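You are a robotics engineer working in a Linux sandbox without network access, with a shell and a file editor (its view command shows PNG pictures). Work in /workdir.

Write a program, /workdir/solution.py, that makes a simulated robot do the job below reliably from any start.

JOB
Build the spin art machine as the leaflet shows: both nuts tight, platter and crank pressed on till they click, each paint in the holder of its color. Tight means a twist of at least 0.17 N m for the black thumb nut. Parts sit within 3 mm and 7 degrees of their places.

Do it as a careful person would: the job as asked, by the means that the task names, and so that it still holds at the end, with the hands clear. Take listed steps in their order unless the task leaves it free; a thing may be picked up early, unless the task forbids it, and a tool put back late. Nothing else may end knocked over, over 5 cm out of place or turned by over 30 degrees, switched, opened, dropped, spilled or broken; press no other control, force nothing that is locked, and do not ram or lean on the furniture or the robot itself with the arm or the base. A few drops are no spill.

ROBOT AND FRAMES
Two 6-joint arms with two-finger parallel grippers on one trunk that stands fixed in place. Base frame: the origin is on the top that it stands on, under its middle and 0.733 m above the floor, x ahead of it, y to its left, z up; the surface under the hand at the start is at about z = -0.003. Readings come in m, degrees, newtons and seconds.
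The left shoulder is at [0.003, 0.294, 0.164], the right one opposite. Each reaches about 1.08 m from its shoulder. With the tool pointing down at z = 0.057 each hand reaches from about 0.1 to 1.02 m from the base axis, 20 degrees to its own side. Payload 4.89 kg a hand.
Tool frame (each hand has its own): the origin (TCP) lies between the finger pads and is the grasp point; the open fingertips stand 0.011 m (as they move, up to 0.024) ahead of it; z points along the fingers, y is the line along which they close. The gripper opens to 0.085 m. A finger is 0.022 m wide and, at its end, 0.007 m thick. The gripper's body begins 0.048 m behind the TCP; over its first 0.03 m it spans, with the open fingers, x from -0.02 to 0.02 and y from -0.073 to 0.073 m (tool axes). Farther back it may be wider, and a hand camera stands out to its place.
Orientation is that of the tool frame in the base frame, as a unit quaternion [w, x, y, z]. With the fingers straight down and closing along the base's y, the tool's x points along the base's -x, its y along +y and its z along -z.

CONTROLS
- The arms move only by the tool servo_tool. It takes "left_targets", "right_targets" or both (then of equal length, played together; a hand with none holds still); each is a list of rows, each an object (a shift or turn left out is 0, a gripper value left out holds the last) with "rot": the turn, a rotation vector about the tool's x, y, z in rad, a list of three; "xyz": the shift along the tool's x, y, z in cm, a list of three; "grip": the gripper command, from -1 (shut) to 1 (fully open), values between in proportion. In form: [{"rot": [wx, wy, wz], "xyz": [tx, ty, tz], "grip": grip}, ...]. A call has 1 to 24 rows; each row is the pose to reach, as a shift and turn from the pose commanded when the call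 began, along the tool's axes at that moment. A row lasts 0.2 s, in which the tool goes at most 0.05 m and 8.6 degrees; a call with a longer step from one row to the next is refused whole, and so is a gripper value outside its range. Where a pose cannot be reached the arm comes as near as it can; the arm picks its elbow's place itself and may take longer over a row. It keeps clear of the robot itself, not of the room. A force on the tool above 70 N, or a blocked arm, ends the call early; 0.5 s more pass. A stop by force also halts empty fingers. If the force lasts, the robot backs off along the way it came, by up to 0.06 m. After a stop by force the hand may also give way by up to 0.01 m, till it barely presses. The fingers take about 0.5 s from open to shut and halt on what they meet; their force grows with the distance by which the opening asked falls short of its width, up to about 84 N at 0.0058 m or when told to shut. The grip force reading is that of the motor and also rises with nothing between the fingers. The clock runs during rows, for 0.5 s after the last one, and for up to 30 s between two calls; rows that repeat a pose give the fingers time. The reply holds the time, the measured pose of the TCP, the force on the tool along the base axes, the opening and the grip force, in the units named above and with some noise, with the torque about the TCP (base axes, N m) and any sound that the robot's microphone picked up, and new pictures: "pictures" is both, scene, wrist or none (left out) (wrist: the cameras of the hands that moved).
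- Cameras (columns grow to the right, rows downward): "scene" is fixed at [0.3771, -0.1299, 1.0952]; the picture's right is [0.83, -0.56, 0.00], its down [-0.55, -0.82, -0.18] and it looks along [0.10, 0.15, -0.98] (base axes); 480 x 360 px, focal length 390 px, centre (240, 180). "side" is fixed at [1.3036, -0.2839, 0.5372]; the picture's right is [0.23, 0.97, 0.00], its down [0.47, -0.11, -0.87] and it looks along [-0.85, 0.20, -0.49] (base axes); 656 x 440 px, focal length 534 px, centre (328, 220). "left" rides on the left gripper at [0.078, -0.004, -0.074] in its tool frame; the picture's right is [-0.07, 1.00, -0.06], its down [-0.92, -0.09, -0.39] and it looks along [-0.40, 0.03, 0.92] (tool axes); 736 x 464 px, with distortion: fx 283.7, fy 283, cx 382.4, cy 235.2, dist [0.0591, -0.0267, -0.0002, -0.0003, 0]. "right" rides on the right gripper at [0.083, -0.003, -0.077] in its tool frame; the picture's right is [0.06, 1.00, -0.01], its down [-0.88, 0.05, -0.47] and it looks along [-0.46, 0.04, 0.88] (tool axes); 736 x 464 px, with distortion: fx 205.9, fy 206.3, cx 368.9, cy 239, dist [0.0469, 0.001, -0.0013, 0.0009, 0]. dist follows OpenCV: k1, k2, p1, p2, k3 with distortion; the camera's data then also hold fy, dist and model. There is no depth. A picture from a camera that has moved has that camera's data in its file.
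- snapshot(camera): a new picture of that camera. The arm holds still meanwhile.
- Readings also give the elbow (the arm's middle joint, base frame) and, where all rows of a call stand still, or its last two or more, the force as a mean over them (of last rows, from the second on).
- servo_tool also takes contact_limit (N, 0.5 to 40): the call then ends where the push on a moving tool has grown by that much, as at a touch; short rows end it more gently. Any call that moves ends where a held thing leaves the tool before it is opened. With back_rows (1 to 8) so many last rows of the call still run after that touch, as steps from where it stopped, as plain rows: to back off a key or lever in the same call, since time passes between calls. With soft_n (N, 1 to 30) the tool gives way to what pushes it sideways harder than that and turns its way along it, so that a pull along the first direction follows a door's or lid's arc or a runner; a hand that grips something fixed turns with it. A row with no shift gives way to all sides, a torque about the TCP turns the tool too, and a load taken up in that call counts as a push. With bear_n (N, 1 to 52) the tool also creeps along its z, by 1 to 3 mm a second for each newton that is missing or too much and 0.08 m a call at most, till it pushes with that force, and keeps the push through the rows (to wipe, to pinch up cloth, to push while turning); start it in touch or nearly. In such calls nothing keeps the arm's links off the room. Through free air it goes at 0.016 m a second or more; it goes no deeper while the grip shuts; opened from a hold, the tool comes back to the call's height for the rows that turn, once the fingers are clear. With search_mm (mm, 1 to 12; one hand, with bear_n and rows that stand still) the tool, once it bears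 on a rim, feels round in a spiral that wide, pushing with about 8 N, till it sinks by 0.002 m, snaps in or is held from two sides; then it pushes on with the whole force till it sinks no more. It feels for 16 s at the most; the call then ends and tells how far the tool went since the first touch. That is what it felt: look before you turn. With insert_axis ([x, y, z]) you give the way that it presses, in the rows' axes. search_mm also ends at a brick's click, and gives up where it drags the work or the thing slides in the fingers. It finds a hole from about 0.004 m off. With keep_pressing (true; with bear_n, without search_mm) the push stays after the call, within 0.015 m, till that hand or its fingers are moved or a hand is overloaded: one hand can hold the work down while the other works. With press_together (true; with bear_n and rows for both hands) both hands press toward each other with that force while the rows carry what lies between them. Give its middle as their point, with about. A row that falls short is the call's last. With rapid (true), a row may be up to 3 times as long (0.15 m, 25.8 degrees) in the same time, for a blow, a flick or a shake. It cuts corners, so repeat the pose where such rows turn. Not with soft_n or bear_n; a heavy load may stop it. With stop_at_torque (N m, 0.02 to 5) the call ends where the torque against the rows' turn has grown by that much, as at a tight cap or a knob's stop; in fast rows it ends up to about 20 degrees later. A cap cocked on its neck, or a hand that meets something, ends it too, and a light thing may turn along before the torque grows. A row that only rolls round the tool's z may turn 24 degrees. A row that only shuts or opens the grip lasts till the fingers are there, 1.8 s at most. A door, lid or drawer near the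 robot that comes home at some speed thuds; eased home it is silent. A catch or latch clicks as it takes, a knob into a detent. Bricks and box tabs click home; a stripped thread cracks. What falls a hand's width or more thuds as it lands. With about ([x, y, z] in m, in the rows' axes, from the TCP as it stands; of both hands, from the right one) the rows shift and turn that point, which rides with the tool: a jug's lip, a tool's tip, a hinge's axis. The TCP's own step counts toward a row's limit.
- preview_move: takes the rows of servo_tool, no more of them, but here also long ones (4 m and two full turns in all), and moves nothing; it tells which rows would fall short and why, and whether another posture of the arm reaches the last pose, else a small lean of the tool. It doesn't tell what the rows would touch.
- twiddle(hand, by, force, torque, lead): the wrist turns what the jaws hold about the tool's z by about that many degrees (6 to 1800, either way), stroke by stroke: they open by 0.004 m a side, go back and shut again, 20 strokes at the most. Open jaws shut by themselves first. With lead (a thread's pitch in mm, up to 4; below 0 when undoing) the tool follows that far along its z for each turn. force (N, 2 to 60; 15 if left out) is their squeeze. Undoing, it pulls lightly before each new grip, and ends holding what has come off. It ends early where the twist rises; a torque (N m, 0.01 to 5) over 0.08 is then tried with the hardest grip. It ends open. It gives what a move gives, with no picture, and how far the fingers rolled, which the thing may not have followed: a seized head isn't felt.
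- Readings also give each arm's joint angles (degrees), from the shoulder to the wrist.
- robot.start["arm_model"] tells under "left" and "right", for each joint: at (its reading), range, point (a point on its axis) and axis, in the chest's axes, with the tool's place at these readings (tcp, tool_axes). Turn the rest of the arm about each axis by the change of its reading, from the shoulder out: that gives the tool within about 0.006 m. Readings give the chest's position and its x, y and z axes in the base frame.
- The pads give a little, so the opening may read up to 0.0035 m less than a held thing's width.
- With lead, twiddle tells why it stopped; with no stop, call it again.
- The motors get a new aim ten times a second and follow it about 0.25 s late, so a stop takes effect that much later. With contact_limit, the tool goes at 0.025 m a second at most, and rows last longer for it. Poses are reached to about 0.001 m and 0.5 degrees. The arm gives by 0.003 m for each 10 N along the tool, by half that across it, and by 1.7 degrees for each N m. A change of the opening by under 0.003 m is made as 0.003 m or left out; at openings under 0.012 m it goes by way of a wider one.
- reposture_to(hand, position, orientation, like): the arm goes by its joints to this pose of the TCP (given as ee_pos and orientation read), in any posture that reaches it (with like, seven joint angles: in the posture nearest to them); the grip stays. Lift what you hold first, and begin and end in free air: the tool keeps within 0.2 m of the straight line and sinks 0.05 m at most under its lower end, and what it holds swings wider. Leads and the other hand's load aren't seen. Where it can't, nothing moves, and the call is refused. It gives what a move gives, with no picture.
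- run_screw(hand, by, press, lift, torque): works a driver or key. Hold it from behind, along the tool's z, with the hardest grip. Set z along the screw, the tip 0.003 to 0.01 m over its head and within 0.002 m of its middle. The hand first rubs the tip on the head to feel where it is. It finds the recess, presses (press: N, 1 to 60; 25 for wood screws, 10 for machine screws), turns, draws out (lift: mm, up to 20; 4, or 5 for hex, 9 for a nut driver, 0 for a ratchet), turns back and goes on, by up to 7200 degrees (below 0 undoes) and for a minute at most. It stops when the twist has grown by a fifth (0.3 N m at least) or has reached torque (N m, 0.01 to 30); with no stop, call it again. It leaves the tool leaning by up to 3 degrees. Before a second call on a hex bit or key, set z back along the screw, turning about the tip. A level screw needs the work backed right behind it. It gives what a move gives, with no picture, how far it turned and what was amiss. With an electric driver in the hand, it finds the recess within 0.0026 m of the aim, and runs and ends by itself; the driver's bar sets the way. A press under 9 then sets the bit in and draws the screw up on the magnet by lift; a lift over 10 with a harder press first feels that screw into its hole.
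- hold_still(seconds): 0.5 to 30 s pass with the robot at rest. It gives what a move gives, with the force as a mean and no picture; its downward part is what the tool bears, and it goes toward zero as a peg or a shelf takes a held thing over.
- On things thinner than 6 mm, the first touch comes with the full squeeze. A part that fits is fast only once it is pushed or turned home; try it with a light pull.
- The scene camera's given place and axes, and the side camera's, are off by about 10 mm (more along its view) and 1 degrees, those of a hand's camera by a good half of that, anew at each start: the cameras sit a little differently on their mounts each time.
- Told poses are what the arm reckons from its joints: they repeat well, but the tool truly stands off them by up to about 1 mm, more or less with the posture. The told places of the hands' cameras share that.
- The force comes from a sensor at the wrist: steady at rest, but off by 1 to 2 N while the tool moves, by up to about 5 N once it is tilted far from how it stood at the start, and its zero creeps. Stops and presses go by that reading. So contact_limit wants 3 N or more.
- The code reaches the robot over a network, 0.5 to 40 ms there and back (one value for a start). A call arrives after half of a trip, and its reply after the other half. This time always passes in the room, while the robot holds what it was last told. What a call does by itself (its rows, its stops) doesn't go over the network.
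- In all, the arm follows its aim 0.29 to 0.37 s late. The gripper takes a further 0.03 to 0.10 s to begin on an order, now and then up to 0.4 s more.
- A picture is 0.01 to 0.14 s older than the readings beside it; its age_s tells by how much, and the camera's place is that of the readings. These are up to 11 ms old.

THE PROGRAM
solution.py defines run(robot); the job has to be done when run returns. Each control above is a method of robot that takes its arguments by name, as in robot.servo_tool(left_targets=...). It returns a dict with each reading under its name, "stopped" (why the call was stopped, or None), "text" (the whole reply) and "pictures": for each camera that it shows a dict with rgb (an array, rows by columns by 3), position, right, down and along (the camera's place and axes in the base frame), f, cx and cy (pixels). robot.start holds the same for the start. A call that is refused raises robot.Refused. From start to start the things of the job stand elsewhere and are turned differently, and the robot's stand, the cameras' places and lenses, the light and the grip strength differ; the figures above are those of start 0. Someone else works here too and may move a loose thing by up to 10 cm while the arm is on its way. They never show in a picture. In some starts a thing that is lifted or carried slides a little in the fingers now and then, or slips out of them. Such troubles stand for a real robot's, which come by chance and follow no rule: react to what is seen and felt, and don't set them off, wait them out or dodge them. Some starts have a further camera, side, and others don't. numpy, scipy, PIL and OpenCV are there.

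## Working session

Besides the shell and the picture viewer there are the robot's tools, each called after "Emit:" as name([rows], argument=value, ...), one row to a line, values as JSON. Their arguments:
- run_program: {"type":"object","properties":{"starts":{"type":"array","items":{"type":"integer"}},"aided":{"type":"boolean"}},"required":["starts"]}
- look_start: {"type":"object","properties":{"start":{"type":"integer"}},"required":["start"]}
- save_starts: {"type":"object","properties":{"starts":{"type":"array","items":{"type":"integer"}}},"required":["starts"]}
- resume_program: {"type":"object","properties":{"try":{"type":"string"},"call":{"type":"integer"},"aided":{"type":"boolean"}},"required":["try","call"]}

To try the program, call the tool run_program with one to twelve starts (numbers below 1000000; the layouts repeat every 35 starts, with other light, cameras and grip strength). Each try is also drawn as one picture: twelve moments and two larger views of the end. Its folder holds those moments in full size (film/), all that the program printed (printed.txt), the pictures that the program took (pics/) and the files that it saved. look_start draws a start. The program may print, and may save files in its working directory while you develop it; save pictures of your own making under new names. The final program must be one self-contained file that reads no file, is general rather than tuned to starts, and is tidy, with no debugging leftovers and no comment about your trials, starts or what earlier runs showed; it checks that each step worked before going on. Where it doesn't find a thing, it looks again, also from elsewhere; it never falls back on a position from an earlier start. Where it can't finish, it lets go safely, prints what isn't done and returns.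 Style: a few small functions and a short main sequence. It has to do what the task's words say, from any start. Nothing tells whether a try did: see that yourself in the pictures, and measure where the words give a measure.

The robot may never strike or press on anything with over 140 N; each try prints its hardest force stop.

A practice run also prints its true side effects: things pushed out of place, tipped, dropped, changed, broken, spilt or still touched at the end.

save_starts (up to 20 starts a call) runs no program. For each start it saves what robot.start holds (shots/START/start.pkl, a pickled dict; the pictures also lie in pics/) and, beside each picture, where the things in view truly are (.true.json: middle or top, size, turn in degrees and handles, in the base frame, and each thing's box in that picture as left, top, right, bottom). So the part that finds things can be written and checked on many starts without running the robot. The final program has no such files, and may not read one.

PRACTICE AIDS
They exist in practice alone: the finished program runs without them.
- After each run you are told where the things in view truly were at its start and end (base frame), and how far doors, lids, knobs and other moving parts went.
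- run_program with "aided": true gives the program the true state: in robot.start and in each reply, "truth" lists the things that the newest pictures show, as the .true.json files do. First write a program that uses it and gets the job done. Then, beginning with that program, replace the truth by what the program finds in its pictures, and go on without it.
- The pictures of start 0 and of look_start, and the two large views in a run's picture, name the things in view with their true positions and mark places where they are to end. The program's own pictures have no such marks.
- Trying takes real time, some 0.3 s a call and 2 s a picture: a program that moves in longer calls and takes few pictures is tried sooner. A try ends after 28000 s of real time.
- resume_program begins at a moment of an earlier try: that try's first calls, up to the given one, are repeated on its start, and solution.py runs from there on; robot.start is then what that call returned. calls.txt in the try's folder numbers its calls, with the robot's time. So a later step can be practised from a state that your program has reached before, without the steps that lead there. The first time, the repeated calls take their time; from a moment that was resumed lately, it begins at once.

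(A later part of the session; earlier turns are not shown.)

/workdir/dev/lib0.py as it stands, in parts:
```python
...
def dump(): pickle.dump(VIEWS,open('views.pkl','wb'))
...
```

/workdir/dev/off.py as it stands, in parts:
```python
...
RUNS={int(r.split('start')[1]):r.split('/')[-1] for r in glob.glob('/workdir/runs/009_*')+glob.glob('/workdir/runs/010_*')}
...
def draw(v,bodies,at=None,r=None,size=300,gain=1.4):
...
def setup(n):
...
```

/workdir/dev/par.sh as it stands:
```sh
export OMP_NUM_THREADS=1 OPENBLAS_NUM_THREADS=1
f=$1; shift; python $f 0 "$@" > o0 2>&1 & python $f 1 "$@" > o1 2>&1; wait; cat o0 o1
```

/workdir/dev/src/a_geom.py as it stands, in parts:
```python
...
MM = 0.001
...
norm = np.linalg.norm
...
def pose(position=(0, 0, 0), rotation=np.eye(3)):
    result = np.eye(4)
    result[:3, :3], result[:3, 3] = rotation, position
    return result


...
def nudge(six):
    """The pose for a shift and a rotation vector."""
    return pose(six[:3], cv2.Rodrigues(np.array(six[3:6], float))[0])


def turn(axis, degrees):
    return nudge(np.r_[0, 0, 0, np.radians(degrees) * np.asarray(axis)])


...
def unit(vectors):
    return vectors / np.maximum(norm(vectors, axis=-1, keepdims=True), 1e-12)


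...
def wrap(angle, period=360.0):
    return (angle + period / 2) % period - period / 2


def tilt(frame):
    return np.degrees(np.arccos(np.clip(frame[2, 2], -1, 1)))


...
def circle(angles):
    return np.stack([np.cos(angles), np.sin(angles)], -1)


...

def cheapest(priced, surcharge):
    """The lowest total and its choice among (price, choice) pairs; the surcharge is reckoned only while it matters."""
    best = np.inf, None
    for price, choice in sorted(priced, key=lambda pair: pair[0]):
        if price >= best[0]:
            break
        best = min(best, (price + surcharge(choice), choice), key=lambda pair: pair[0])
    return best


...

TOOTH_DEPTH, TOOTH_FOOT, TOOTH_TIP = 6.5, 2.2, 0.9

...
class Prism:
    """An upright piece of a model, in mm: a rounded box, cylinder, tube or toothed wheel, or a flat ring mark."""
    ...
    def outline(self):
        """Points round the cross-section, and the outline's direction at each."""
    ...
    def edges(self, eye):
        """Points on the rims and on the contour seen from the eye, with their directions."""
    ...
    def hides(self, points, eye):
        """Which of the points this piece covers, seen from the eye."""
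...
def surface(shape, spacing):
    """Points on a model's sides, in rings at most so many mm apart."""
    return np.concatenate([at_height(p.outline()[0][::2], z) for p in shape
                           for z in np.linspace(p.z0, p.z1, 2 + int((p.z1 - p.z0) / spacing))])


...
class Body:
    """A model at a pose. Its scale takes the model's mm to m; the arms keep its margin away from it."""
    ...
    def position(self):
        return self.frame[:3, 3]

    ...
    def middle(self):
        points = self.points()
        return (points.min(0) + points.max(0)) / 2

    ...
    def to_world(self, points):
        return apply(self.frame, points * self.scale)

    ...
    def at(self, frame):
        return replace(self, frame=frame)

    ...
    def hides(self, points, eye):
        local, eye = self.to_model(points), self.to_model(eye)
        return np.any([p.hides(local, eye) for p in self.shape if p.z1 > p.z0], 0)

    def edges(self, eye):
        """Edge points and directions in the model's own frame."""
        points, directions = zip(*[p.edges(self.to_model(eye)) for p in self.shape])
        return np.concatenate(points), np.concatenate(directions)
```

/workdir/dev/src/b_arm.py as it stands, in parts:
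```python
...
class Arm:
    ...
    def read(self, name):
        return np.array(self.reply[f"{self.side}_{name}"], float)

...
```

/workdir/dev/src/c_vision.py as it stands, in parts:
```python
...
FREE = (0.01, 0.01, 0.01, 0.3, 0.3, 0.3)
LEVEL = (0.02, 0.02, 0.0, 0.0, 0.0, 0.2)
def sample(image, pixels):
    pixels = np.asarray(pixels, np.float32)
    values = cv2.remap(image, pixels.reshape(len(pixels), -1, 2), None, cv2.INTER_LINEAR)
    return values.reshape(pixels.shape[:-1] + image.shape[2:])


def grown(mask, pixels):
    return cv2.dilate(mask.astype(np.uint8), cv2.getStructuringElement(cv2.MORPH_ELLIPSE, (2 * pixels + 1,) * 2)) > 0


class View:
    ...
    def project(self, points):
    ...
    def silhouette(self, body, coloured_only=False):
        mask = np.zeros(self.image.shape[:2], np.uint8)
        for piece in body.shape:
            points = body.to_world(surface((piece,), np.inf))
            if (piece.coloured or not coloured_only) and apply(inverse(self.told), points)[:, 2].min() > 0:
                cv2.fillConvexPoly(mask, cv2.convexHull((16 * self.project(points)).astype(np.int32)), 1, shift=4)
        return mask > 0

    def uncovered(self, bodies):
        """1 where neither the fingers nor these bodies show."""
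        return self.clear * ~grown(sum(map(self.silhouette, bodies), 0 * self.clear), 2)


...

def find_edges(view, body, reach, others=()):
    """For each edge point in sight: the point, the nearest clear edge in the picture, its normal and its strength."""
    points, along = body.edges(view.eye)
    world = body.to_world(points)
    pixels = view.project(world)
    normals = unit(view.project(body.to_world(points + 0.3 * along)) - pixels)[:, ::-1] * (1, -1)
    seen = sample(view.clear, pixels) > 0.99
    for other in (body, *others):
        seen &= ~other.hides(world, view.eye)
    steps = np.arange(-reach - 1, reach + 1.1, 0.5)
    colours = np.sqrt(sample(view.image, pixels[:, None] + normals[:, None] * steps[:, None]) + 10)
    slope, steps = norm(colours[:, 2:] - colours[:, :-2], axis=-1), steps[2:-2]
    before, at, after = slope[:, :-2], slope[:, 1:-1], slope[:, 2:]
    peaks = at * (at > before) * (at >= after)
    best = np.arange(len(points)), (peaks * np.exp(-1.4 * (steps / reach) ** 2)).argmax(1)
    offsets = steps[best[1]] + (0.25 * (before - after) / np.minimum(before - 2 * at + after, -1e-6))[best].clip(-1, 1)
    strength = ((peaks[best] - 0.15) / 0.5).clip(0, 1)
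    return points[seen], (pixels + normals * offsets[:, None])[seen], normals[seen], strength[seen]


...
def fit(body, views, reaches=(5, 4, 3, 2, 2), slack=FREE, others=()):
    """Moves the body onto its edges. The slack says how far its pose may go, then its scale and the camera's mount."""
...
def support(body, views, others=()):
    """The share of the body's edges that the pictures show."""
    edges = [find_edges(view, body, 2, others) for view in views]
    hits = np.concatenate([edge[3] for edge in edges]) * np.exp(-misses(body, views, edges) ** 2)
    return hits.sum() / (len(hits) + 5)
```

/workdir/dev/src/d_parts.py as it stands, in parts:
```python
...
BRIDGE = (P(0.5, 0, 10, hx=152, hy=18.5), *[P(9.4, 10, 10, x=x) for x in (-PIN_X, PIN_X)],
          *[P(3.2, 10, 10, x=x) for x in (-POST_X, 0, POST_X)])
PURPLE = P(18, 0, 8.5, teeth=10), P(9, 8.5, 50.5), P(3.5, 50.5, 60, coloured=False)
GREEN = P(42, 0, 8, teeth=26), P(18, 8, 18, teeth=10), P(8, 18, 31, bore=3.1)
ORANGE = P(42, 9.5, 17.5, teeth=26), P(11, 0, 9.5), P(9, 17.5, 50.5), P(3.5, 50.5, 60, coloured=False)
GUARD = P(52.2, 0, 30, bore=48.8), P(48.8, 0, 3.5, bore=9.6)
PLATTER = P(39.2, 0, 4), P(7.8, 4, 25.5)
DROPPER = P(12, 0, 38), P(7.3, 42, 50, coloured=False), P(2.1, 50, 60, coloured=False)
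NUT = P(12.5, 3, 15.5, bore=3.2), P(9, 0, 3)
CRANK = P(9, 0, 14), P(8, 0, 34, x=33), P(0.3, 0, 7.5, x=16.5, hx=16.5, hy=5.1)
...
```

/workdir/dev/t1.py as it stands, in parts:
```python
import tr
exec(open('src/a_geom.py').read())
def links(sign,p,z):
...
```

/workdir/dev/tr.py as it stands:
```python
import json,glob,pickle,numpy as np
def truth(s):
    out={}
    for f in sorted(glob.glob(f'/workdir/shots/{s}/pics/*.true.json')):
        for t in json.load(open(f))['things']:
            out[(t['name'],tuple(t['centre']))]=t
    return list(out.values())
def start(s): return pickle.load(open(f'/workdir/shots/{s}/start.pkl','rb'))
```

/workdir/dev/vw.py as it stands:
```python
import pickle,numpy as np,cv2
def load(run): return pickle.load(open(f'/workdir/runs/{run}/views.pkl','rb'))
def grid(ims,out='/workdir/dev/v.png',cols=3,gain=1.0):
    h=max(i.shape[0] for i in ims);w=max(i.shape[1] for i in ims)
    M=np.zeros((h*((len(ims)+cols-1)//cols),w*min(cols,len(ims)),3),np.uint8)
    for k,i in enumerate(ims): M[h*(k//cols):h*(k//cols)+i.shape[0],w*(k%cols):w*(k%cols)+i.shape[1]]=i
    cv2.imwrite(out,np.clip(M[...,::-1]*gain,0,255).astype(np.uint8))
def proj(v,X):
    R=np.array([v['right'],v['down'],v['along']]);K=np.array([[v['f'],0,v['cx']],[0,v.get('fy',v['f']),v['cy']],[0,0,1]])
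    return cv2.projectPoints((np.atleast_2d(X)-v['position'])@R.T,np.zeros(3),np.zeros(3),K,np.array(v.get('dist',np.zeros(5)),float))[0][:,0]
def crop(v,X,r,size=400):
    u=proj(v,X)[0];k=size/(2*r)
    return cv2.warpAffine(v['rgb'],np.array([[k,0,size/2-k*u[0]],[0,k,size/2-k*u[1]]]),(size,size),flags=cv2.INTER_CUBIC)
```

```bash
cd /workdir/dev; sed -i 's/^NUT = .*/NUT = P(12.5, 5.5, 15.5, bore=3.2), P(8, 0, 5.5, bore=3.2)/' src/d_parts.py; sed -i 's/^LEVEL = .*/LEVEL = (0.02, 0.02, 0.0005, 0.0, 0.0, 0.2)/' src/c_vision.py
cat >> src/c_vision.py <<'E'


def ramp(values, low, high):
    return ((values - low) / (high - low)).clip(0, 1)


@dataclass(frozen=True)
class Colour:
    """A hue with its tolerance, and ramps of saturation and of brightness against the grey board."""
    hue: float
    tolerance: float
    saturation: tuple
    brightness: tuple = (0.1, 0.3)

    def __call__(self, view):
        balanced = (view.image / view.arm.grey * (0.94, 0.97, 1.04)).astype(np.float32)
        hue, saturation, brightness = cv2.split(cv2.cvtColor(balanced, cv2.COLOR_RGB2HSV))
        likeness = ramp(abs(wrap(hue - self.hue)), self.tolerance, self.tolerance / 2)
        return likeness * ramp(saturation, *self.saturation) * ramp(brightness, *self.brightness)


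def edge_maps(view, blur):
    """How clear an edge runs across each of eight directions, at each pixel."""
    dy, dx = np.gradient(np.sqrt(view.image + 10), axis=(0, 1))
    xx, xy, yy = (dx * dx).sum(2), (dx * dy).sum(2), (dy * dy).sum(2)
    maps = np.array([c * c * xx + 2 * c * s * xy + s * s * yy for c, s in circle(np.arange(8) * np.pi / 8).tolist()])
    maps = (maps / (maps.max(0) + 1e-6)) ** 3 * ramp(np.sqrt(maps.max(0)), 0.12, 0.7) * view.clear
    return np.array([cv2.GaussianBlur(m - 0.5 * maps.mean(0), (0, 0), blur) for m in maps])


class Finder:
    """Finds how a part lies at a spot: resting poses first, then any turn, each tried at all places near the spot."""

    def __init__(self, body, colour, spot, levels, views, others):
        self.body, self.spot, self.views, self.others = body, spot, views, others
        offsets = np.arange(-20, 21, 2) * MM
        self.places = np.array(list(itertools.product(offsets, offsets, np.array(levels) - spot[2])))
        self.tints = [colour(view) * view.uncovered(others) for view in views]
        self.cues = [np.r_[edge_maps(view, view.focal[0] * MM / norm(view.eye - spot)), [tint]]
                     for view, tint in zip(views, self.tints)]
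        self.moves = [self.index(view, view.project(spot + self.places) - view.project(spot)) for view in views]

    @staticmethod
    def index(view, pixels, layer=0):
        return np.rint(pixels).astype(int) @ (1, view.clear.shape[1]) + layer * view.clear.size

    def place(self, rotation):
        """The best match of the part turned this way."""
        body = self.body.at(rotation)
        body = body.at(pose(self.spot - np.r_[body.middle[:2], body.points()[:, 2].min()]) @ rotation)
        core = replace(body, shape=tuple(replace(p, r=p.r - 2, teeth=0, bore=0) for p in body.shape if p.coloured))
        core, score = core.points(12), 0
        for view, cues, moves in zip(self.views, self.cues, self.moves):
            _, pixels, normals = visible_edges(view, body, most=120)
            layers = np.rint(np.arctan2(normals[:, 1], normals[:, 0]) * 8 / np.pi).astype(int) % 8
            inside = view.project(core[::1 + len(core) // 40])
            for weight, probes in (1.0, self.index(view, pixels, layers)), (0.3, self.index(view, inside, 8)):
                score += weight * cues.take(probes[:, None] + moves, mode="clip").sum(0) / (len(probes) + 3)
        return score.max(), body.at(pose(self.places[score.argmax()]) @ body.frame)

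    def rate(self, body):
        """Near 1 where the body has its edges and its colour, and that colour ends with it."""
        plain = replace(body, shape=tuple(p for p in body.shape if not p.coloured))
        inside, outside = [], []
        for view, tint in zip(self.views, self.tints):
            shown = view.silhouette(body)
            inside.append(tint[shown & ~view.silhouette(plain) & (view.clear > 0)])
            outside.append(tint[grown(shown, 7) & ~grown(shown, 1)])
        inside, outside = (np.concatenate([*values, [0]]).mean() for values in (inside, outside))
        return support(body, self.views, self.others) * min(1.0, 1.6 * inside) * (1 - 0.5 * outside)

    def polish(self, matches, slack):
        fits = [fit(body, self.views, slack=slack, others=self.others) for _, body in matches]
        if self.body.shape[0].teeth:
            best = max(fits, key=self.rate)
            spun = [best.at(best.frame @ turn(Z, yaw)) for yaw in range(0, 180, 2)]
            fits = [fit(max(spun, key=lambda b: support(b, self.views[:2])), self.views, (3, 2, 2), slack, self.others)]
        return top([(self.rate(body), body) for body in fits])[0]

    def upright(self):
        return self.polish(top([self.place(turn(Z, yaw)) for yaw in range(0, 360, 15)], 2), LEVEL)

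    def any_way(self, tries):
        random = np.random.default_rng(0)
        turns = [turn(Z, yaw) @ turn(X, tip) for yaw in range(0, 360, 15) for tip in (15, 90, -90)]
        turns += [pose(rotation=r) for r in Rotation.random(tries + 1, random).as_matrix()]
        matches = top([self.place(rotation) for rotation in turns], 10)
        for spread in (0.22, 0.12)[:tries]:
            turns = [pose(rotation=body.frame[:3, :3]) @ nudge(np.r_[0, 0, 0, random.normal(0, spread, 3)])
                     for _, body in matches for _ in range(7)]
            matches = top(matches + [self.place(rotation) for rotation in turns], 10)
        return self.polish(matches[:6], FREE)
E
python - <<'E'
p='src/c_vision.py';s=open(p).read()
a=s.index("def find_edges(");b=s.index("    steps = np.arange(-reach")
s=s[:a]+'''def visible_edges(view, body, others=(), most=2000):
    """The body's edge points that are in sight, with their pixels and the edges' normals there."""
    points, along = (values[::1 + len(values) // most] for values in body.edges(view.eye))
    world = body.to_world(points)
    pixels = view.project(world)
    normals = unit(view.project(body.to_world(points + 0.3 * along)) - pixels)[:, ::-1] * (1, -1)
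    seen = sample(view.clear, pixels) > 0.99
    for other in (body, *others):
        seen &= ~other.hides(world, view.eye)
    return points[seen], pixels[seen], normals[seen]


def find_edges(view, body, reach, others=()):
    """For each edge point in sight: the point, the nearest clear edge in the picture, its normal and its strength."""
    points, pixels, normals = visible_edges(view, body, others)
    if not len(points):
        return points, pixels, normals, np.zeros(0)
'''+s[b:]
s=s.replace("    return points[seen], (pixels + normals * offsets[:, None])[seen], normals[seen], strength[seen]","    return points, pixels + normals * offsets[:, None], normals, strength")
open(p,'w').write(s)
p='src/a_geom.py';s=open(p).read()
s=s.replace('''def cheapest(''','''def top(rated, count=1):
    return sorted(rated, key=lambda pair: -pair[0])[:count]


def cheapest(''')
open(p,'w').write(s)
E
cat >> src/d_parts.py <<'E'

RED, BLACK = Colour(0, 18, (0.4, 0.65)), Colour(0, 360, (0.5, 0.3), (0.85, 0.5))
KINDS = {
 "gear bridge": (BRIDGE, Colour(22, 16, (0.25, 0.5))),
 "splash guard": (GUARD, Colour(191, 24, (0.35, 0.6))),
 "green gear": (GREEN, Colour(135, 36, (0.2, 0.4))),
 "white platter": (PLATTER, Colour(0, 360, (0.24, 0.13), (1.35, 1.7))),
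 "purple gear": (PURPLE, Colour(268, 28, (0.25, 0.45))),
 "blue paint": (DROPPER, Colour(226, 22, (0.3, 0.55))),
 "red paint": (DROPPER, RED),
 "red crank": (CRANK, RED),
 "orange gear": (ORANGE, Colour(27, 14, (0.35, 0.85), (0.5, 1.0))),
 "yellow paint": (DROPPER, Colour(45, 16, (0.55, 0.8), (0.4, 0.8))),
 "nut": (NUT, BLACK),
}
E
cat > t4.py <<'E'
exec(open('off.py').read())
keys=sys.argv[2].split(',');ims=[]
for n in sorted(RUNS)[int(sys.argv[1])::2]:
    V,T,arms,base,board,C=setup(n);z=board.position[2];o=[]
    for k in [k for k in KINDS if any(q in k for q in keys)]:
        for t in [t for t in T if k in t['name']]:
            vs=[v for v in V if v.tag==t['name']+' %.3f %.3f'%tuple(t['centre'][:2])]
            if not vs: continue
            t0=time.time()
            F=Finder(Body(k,KINDS[k][0],scale=base.scale),KINDS[k][1],np.array([t['centre'][0]+.005,t['centre'][1]-.004,z]),(z-.012,z-.006,z),vs,[base])
            r0,b0=F.upright();r1,b1=F.any_way(150);b=b0 if r0+0.06>r1 else b1
            o.append('%s up %.2f any %.2f(t%.0f) true t%d xy %.1f z %.1f'%(k[:6],r0,r1,tilt(b1.frame),t['tilt'],norm(b.to_world((surface(b.shape,np.inf).min(0)+surface(b.shape,np.inf).max(0))/2)[:2]-t['centre'][:2])/MM,(b.points()[:,2].min()-z)/MM))
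            if t['tilt']>2 or b is b1: ims.append(draw(vs[1],[b],t['centre'],0.022 if k=='nut' else 0.042,150,1.8 if k=='nut' else 1.3))
    print(n,' | '.join(o),'%.1fs'%(time.time()-t0))
pickle.dump(ims,open('ims%s.pkl'%sys.argv[1],'wb'))
E
cat > show.py <<'E'
from vw import *
import sys
grid(sum([pickle.load(open('ims%d.pkl'%i,'rb')) for i in(0,1)],[]),cols=int(sys.argv[1]))
E
time sh par.sh t4.py crank,nut; python show.py 9
```

```text
1 red cr up 0.32 any 0.74(t91) true t90 xy 0.8 z -0.9 | nut up 0.55 any 0.60(t6) true t0 xy 0.9 z -0.1 | nut up 0.45 any 0.46(t6) true t0 xy 0.3 z 0.3 1.9s
3 red cr up 0.31 any 0.67(t89) true t90 xy 0.7 z -1.0 | nut up 0.60 any 0.63(t6) true t0 xy 0.8 z 0.1 | nut up 0.49 any 0.51(t5) true t0 xy 0.7 z 0.1 1.4s
9 red cr up 0.32 any 0.64(t94) true t92 xy 0.9 z -12.4 | nut up 0.30 any 0.68(t89) true t90 xy 0.6 z -12.8 | nut up 0.66 any 0.67(t2) true t0 xy 1.2 z 1.0 1.7s
12 red cr up 0.33 any 0.64(t90) true t90 xy 0.4 z -1.5 | nut up 0.56 any 0.59(t8) true t0 xy 1.0 z -0.1 | nut up 0.37 any 0.68(t91) true t90 xy 0.6 z -13.4 1.4s
19 red cr up 0.30 any 0.60(t91) true t90 xy 0.7 z -4.2 | nut up 0.59 any 0.63(t5) true t0 xy 0.5 z 0.2 | nut up 0.23 any 0.50(t78) true t90 xy 1.3 z -12.2 1.7s
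23 red cr up 0.35 any 0.61(t91) true t90 xy 0.7 z -1.2 | nut up 0.59 any 0.68(t11) true t0 xy 0.3 z -2.0 | nut up 0.55 any 0.62(t14) true t0 xy 0.4 z -14.9 1.8s
30 red cr up 0.31 any 0.65(t89) true t90 xy 1.1 z -4.3 | nut up 0.71 any 0.74(t2) true t0 xy 0.4 z 0.1 1.9s
32 red cr up 0.29 any 0.62(t80) true t90 xy 1.0 z -3.3 | nut up 0.55 any 0.58(t7) true t0 xy 0.3 z -0.1 | nut up 0.29 any 0.72(t89) true t90 xy 0.4 z -12.8 1.7s
2 red cr up 0.33 any 0.62(t89) true t90 xy 0.2 z -0.9 | nut up 0.58 any 0.60(t8) true t0 xy 0.4 z 0.2 | nut up 0.65 any 0.68(t6) true t0 xy 0.8 z -0.0 1.6s
8 red cr up 0.33 any 0.66(t88) true t90 xy 0.5 z -1.7 | nut up 0.61 any 0.66(t12) true t0 xy 0.5 z -12.2 | nut up 0.55 any 0.57(t4) true t0 xy 0.5 z -0.0 1.6s
10 red cr up 0.38 any 0.43(t14) true t119 xy 8.4 z -0.4 | nut up 0.56 any 0.64(t9) true t0 xy 0.5 z -1.2 | nut up 0.60 any 0.63(t8) true t0 xy 0.3 z 0.2 1.8s
13 red cr up 0.28 any 0.51(t92) true t90 xy 0.7 z -0.2 | nut up 0.45 any 0.44(t17) true t0 xy 0.1 z 0.2 | nut up 0.65 any 0.65(t5) true t0 xy 0.6 z -11.8 1.6s
21 red cr up 0.60 any 0.63(t2) true t0 xy 1.3 z -12.4 | nut up 0.59 any 0.64(t9) true t0 xy 1.3 z -0.3 | nut up 0.55 any 0.57(t4) true t0 xy 0.5 z -0.0 1.5s
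28 red cr up 0.29 any 0.57(t90) true t90 xy 1.0 z -13.8 | nut up 0.60 any 0.64(t6) true t0 xy 0.6 z -0.4 | nut up 0.54 any 0.54(t4) true t0 xy 0.5 z 0.0 1.5s
31 red cr up 0.37 any 0.72(t89) true t90 xy 0.3 z 0.0 | nut up 0.65 any 0.66(t7) true t0 xy 1.2 z 0.5 | nut up 0.37 any 0.44(t18) true t46 xy 1.3 z -12.2 1.8s
34 red cr up 0.34 any 0.71(t90) true t90 xy 0.5 z -0.7 | nut up 0.67 any 0.74(t8) true t0 xy 0.7 z -0.9 | nut up 0.38 any 0.73(t35) true t31 xy 0.5 z -12.1 1.6s
real	0m46.830s
user	1m20.526s
sys	0m2.378s
```

View /workdir/dev/v.png

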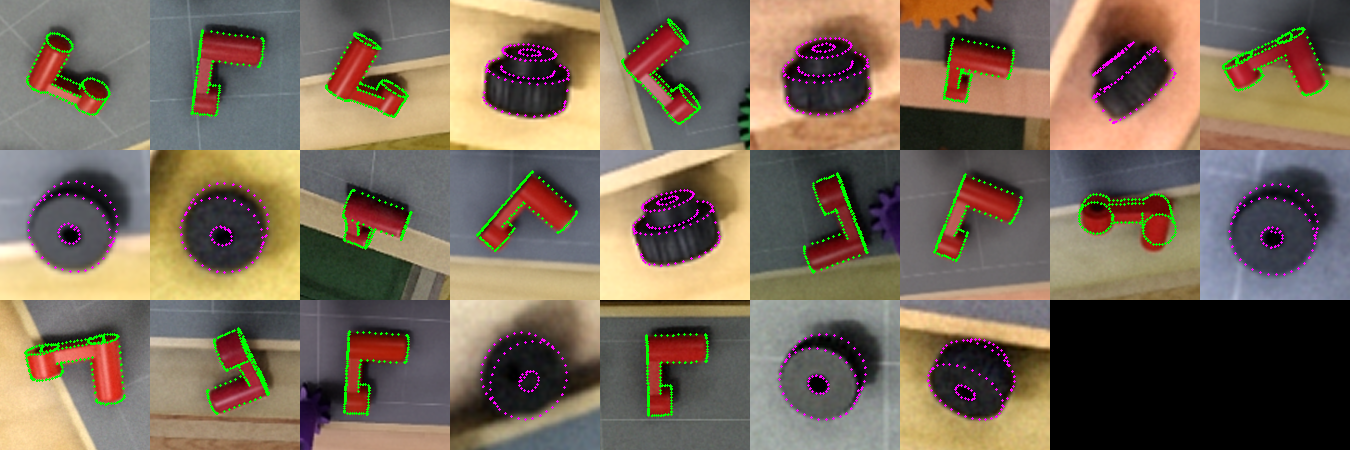

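```bash
cd /workdir/dev; cat > t5.py <<'E'
exec(open('off.py').read())
import gc
for k in (['red crank','purple gear','green gear','splash guard','gear bridge'],['nut','paint','orange gear','white platter'])[int(sys.argv[1])]:
    I=[]
    for n in {'nut':(9,12,32,34,23,8),'paint':(2,21,13,32,28,8),'purple gear':(3,30,1,19,8),'orange gear':(1,30,19,2,9),'red crank':(1,3,9,21,31,34,30)}.get(k,(2,19,9,30,12)):
        V,T,arms,base,board,C=setup(n);z=board.position[2]
        t=max([t for t in T if k in t['name']],key=lambda t:t['tilt']-t['centre'][2]);kk=[q for q in KINDS if q in t['name']][0]
        vs=[v for v in V if v.tag==t['name']+' %.3f %.3f'%tuple(t['centre'][:2])]
        b=Body(kk,KINDS[kk][0],scale=C['base'][vs[0].arm.side][1])
        if 'bridge' in k: b=fit(b.at(pose([*t['centre'][:2],z])@turn(Z,t['yaw'])),vs)
        else:
            F=Finder(b,KINDS[kk][1],np.array([*t['centre'][:2],z]),(z-.012,z-.006,z),vs,[base])
            b=(F.upright() if t['tilt']<2 else F.any_way(150))[1];del F
        I.append([b,vs,LEVEL if t['tilt']<2 else FREE]);del V;gc.collect()
        print(k,n,'z %.1f tilt %.1f'%((fit(b,vs).position[2]-z)/MM,tilt(fit(b,vs).frame)),end='; ')
    sh=I[0][0].shape
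    def ev(sh): return np.mean([support(fit(replace(b,shape=sh),vs,(2,2),sl),vs) for b,vs,sl in I])
    best=s0=ev(sh)
    for d in(0.8,0.4,0.4,0.2):
        for i,p in enumerate(sh):
            for f in('r','z0','z1','x','hy','bore'):
                if not getattr(p,f) or (p.hx and f in('r','x')) or ('bridge' in k and i>0 and f[0]=='z'): continue
                for sg in(-1,1):
                    s2=sh[:i]+(replace(sh[i],**{f:round(getattr(sh[i],f)+sg*d,2)}),)+sh[i+1:];e=ev(s2)
                    if e>best+0.001: best,sh=e,s2;break
    print('\n',k,'%.2f->%.2f'%(s0,best),*[{a:b for a,b in vars(p).items() if b and a!='coloured'} for p in sh])
    if sh[0].teeth:
        for g in('TOOTH_DEPTH','TOOTH_FOOT','TOOTH_TIP'):
            v0=globals()[g];o=[]
            for d in(-.3,0,.3,.6): globals()[g]=v0+d;Prism.outline.cache_clear();o.append(round(ev(sh),3))
            globals()[g]=v0;Prism.outline.cache_clear();print(g,v0,*o,end='; ')
        print()
E
time sh par.sh t5.py
```

```text
red crank 1 z 7.8 tilt 90.8; red crank 3 z 8.3 tilt 89.4; red crank 9 z -2.6 tilt 96.4; red crank 21 z -13.8 tilt 2.3; red crank 31 z 9.0 tilt 89.3; red crank 34 z 7.9 tilt 90.4; red crank 30 z 4.1 tilt 88.9; 
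 red crank 0.68->0.75 {'r': 8.8, 'z1': 13.2} {'r': 7.6, 'z1': 33.2, 'x': 33.0} {'r': 0.3, 'z1': 7.9, 'x': 16.5, 'hx': 16.5, 'hy': 5.5}
purple gear 3 z 5.1 tilt 101.6; purple gear 30 z 0.3 tilt 0.3; purple gear 1 z -0.5 tilt 0.3; purple gear 19 z -0.5 tilt 0.5; purple gear 8 z -0.3 tilt 0.6; 
 purple gear 0.61->0.64 {'r': 17.8, 'z1': 9.3, 'teeth': 10} {'r': 8.8, 'z0': 8.5, 'z1': 51.7} {'r': 3.1, 'z0': 50.5, 'z1': 60.8}
TOOTH_DEPTH 6.5 0.646 0.644 0.639 0.636; TOOTH_FOOT 2.2 0.623 0.644 0.66 0.671; TOOTH_TIP 0.9 0.621 0.644 0.659 0.668; 
green gear 2 z 1.0 tilt 0.2; green gear 19 z 0.2 tilt 0.4; green gear 9 z 0.8 tilt 0.3; green gear 30 z 0.7 tilt 0.1; green gear 12 z -0.2 tilt 0.5; 
 green gear 0.67->0.69 {'r': 42, 'z1': 8.0, 'teeth': 26} {'r': 18, 'z0': 8, 'z1': 18.2, 'teeth': 10} {'r': 8, 'z0': 18, 'z1': 30.2, 'bore': 2.7}
TOOTH_DEPTH 6.5 0.701 0.692 0.683 0.672; TOOTH_FOOT 2.2 0.636 0.692 0.737 0.766; TOOTH_TIP 0.9 0.638 0.692 0.736 0.758; 
splash guard 2 z 0.4 tilt 0.6; splash guard 19 z 0.3 tilt 0.6; splash guard 9 z 0.4 tilt 0.8; splash guard 30 z 0.7 tilt 0.3; splash guard 12 z 1.0 tilt 0.3; 
 splash guard 0.77->0.88 {'r': 52.2, 'z1': 28.2, 'bore': 48.6} {'r': 49.0, 'z1': 1.7, 'bore': 9.6}
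gear bridge 2 z 0.9 tilt 0.3; gear bridge 19 z -0.1 tilt 0.3; gear bridge 9 z 0.6 tilt 1.1; gear bridge 30 z 0.1 tilt 0.6; gear bridge 12 z 0.4 tilt 0.6; 
 gear bridge 0.87->0.91 {'r': 0.5, 'z1': 10, 'hx': 152, 'hy': 18.7} {'r': 9.0, 'z0': 10, 'z1': 10, 'x': -54.8} {'r': 9.2, 'z0': 10, 'z1': 10, 'x': 54.8} {'r': 2.8, 'z0': 10, 'z1': 10, 'x': -137.6} {'r': 2.6, 'z0': 10, 'z1': 10} {'r': 2.8, 'z0': 10, 'z1': 10, 'x': 137.2}
nut 9 z -1.2 tilt 89.0; nut 12 z -1.1 tilt 90.0; nut 32 z -1.3 tilt 88.9; nut 34 z -7.9 tilt 35.1; nut 23 z -14.2 tilt 7.2; nut 8 z -12.8 tilt 11.4; 
 nut 0.66->0.73 {'r': 12.1, 'z0': 4.7, 'z1': 15.7, 'bore': 2.8} {'r': 7.6, 'z1': 4.7, 'bore': 3.2}
paint 2 z -2.0 tilt 88.3; paint 21 z -3.3 tilt 86.8; paint 13 z -0.6 tilt 89.8; paint 32 z -1.0 tilt 89.8; paint 28 z -2.6 tilt 88.4; paint 8 z 0.3 tilt 0.7; 
 paint 0.61->0.64 {'r': 11.8, 'z1': 38.4} {'r': 7.3, 'z0': 42.6, 'z1': 50.4} {'r': 2.1, 'z0': 50, 'z1': 60}
orange gear 1 z 0.6 tilt 0.4; orange gear 30 z 0.4 tilt 0.2; orange gear 19 z 0.4 tilt 0.4; orange gear 2 z 0.6 tilt 0.2; orange gear 9 z 0.5 tilt 0.2; 
 orange gear 0.63->0.66 {'r': 42.4, 'z0': 9.5, 'z1': 17.5, 'teeth': 26} {'r': 11, 'z1': 9.5} {'r': 8.6, 'z0': 17.5, 'z1': 51.3} {'r': 3.5, 'z0': 51.3, 'z1': 59.2}
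TOOTH_DEPTH 6.5 0.67 0.663 0.653 0.643; TOOTH_FOOT 2.2 0.618 0.663 0.698 0.725; TOOTH_TIP 0.9 0.616 0.663 0.697 0.72; 
white platter 2 z -1.1 tilt 16.7; white platter 19 z -0.4 tilt 0.6; white platter 9 z -0.0 tilt 0.7; white platter 30 z 1.3 tilt 0.2; white platter 12 z 0.4 tilt 0.4; 
 white platter 0.68->0.73 {'r': 39.4, 'z1': 4.2} {'r': 7.6, 'z0': 4, 'z1': 25.3}
real	0m59.487s
user	1m41.352s
sys	0m3.928s
```

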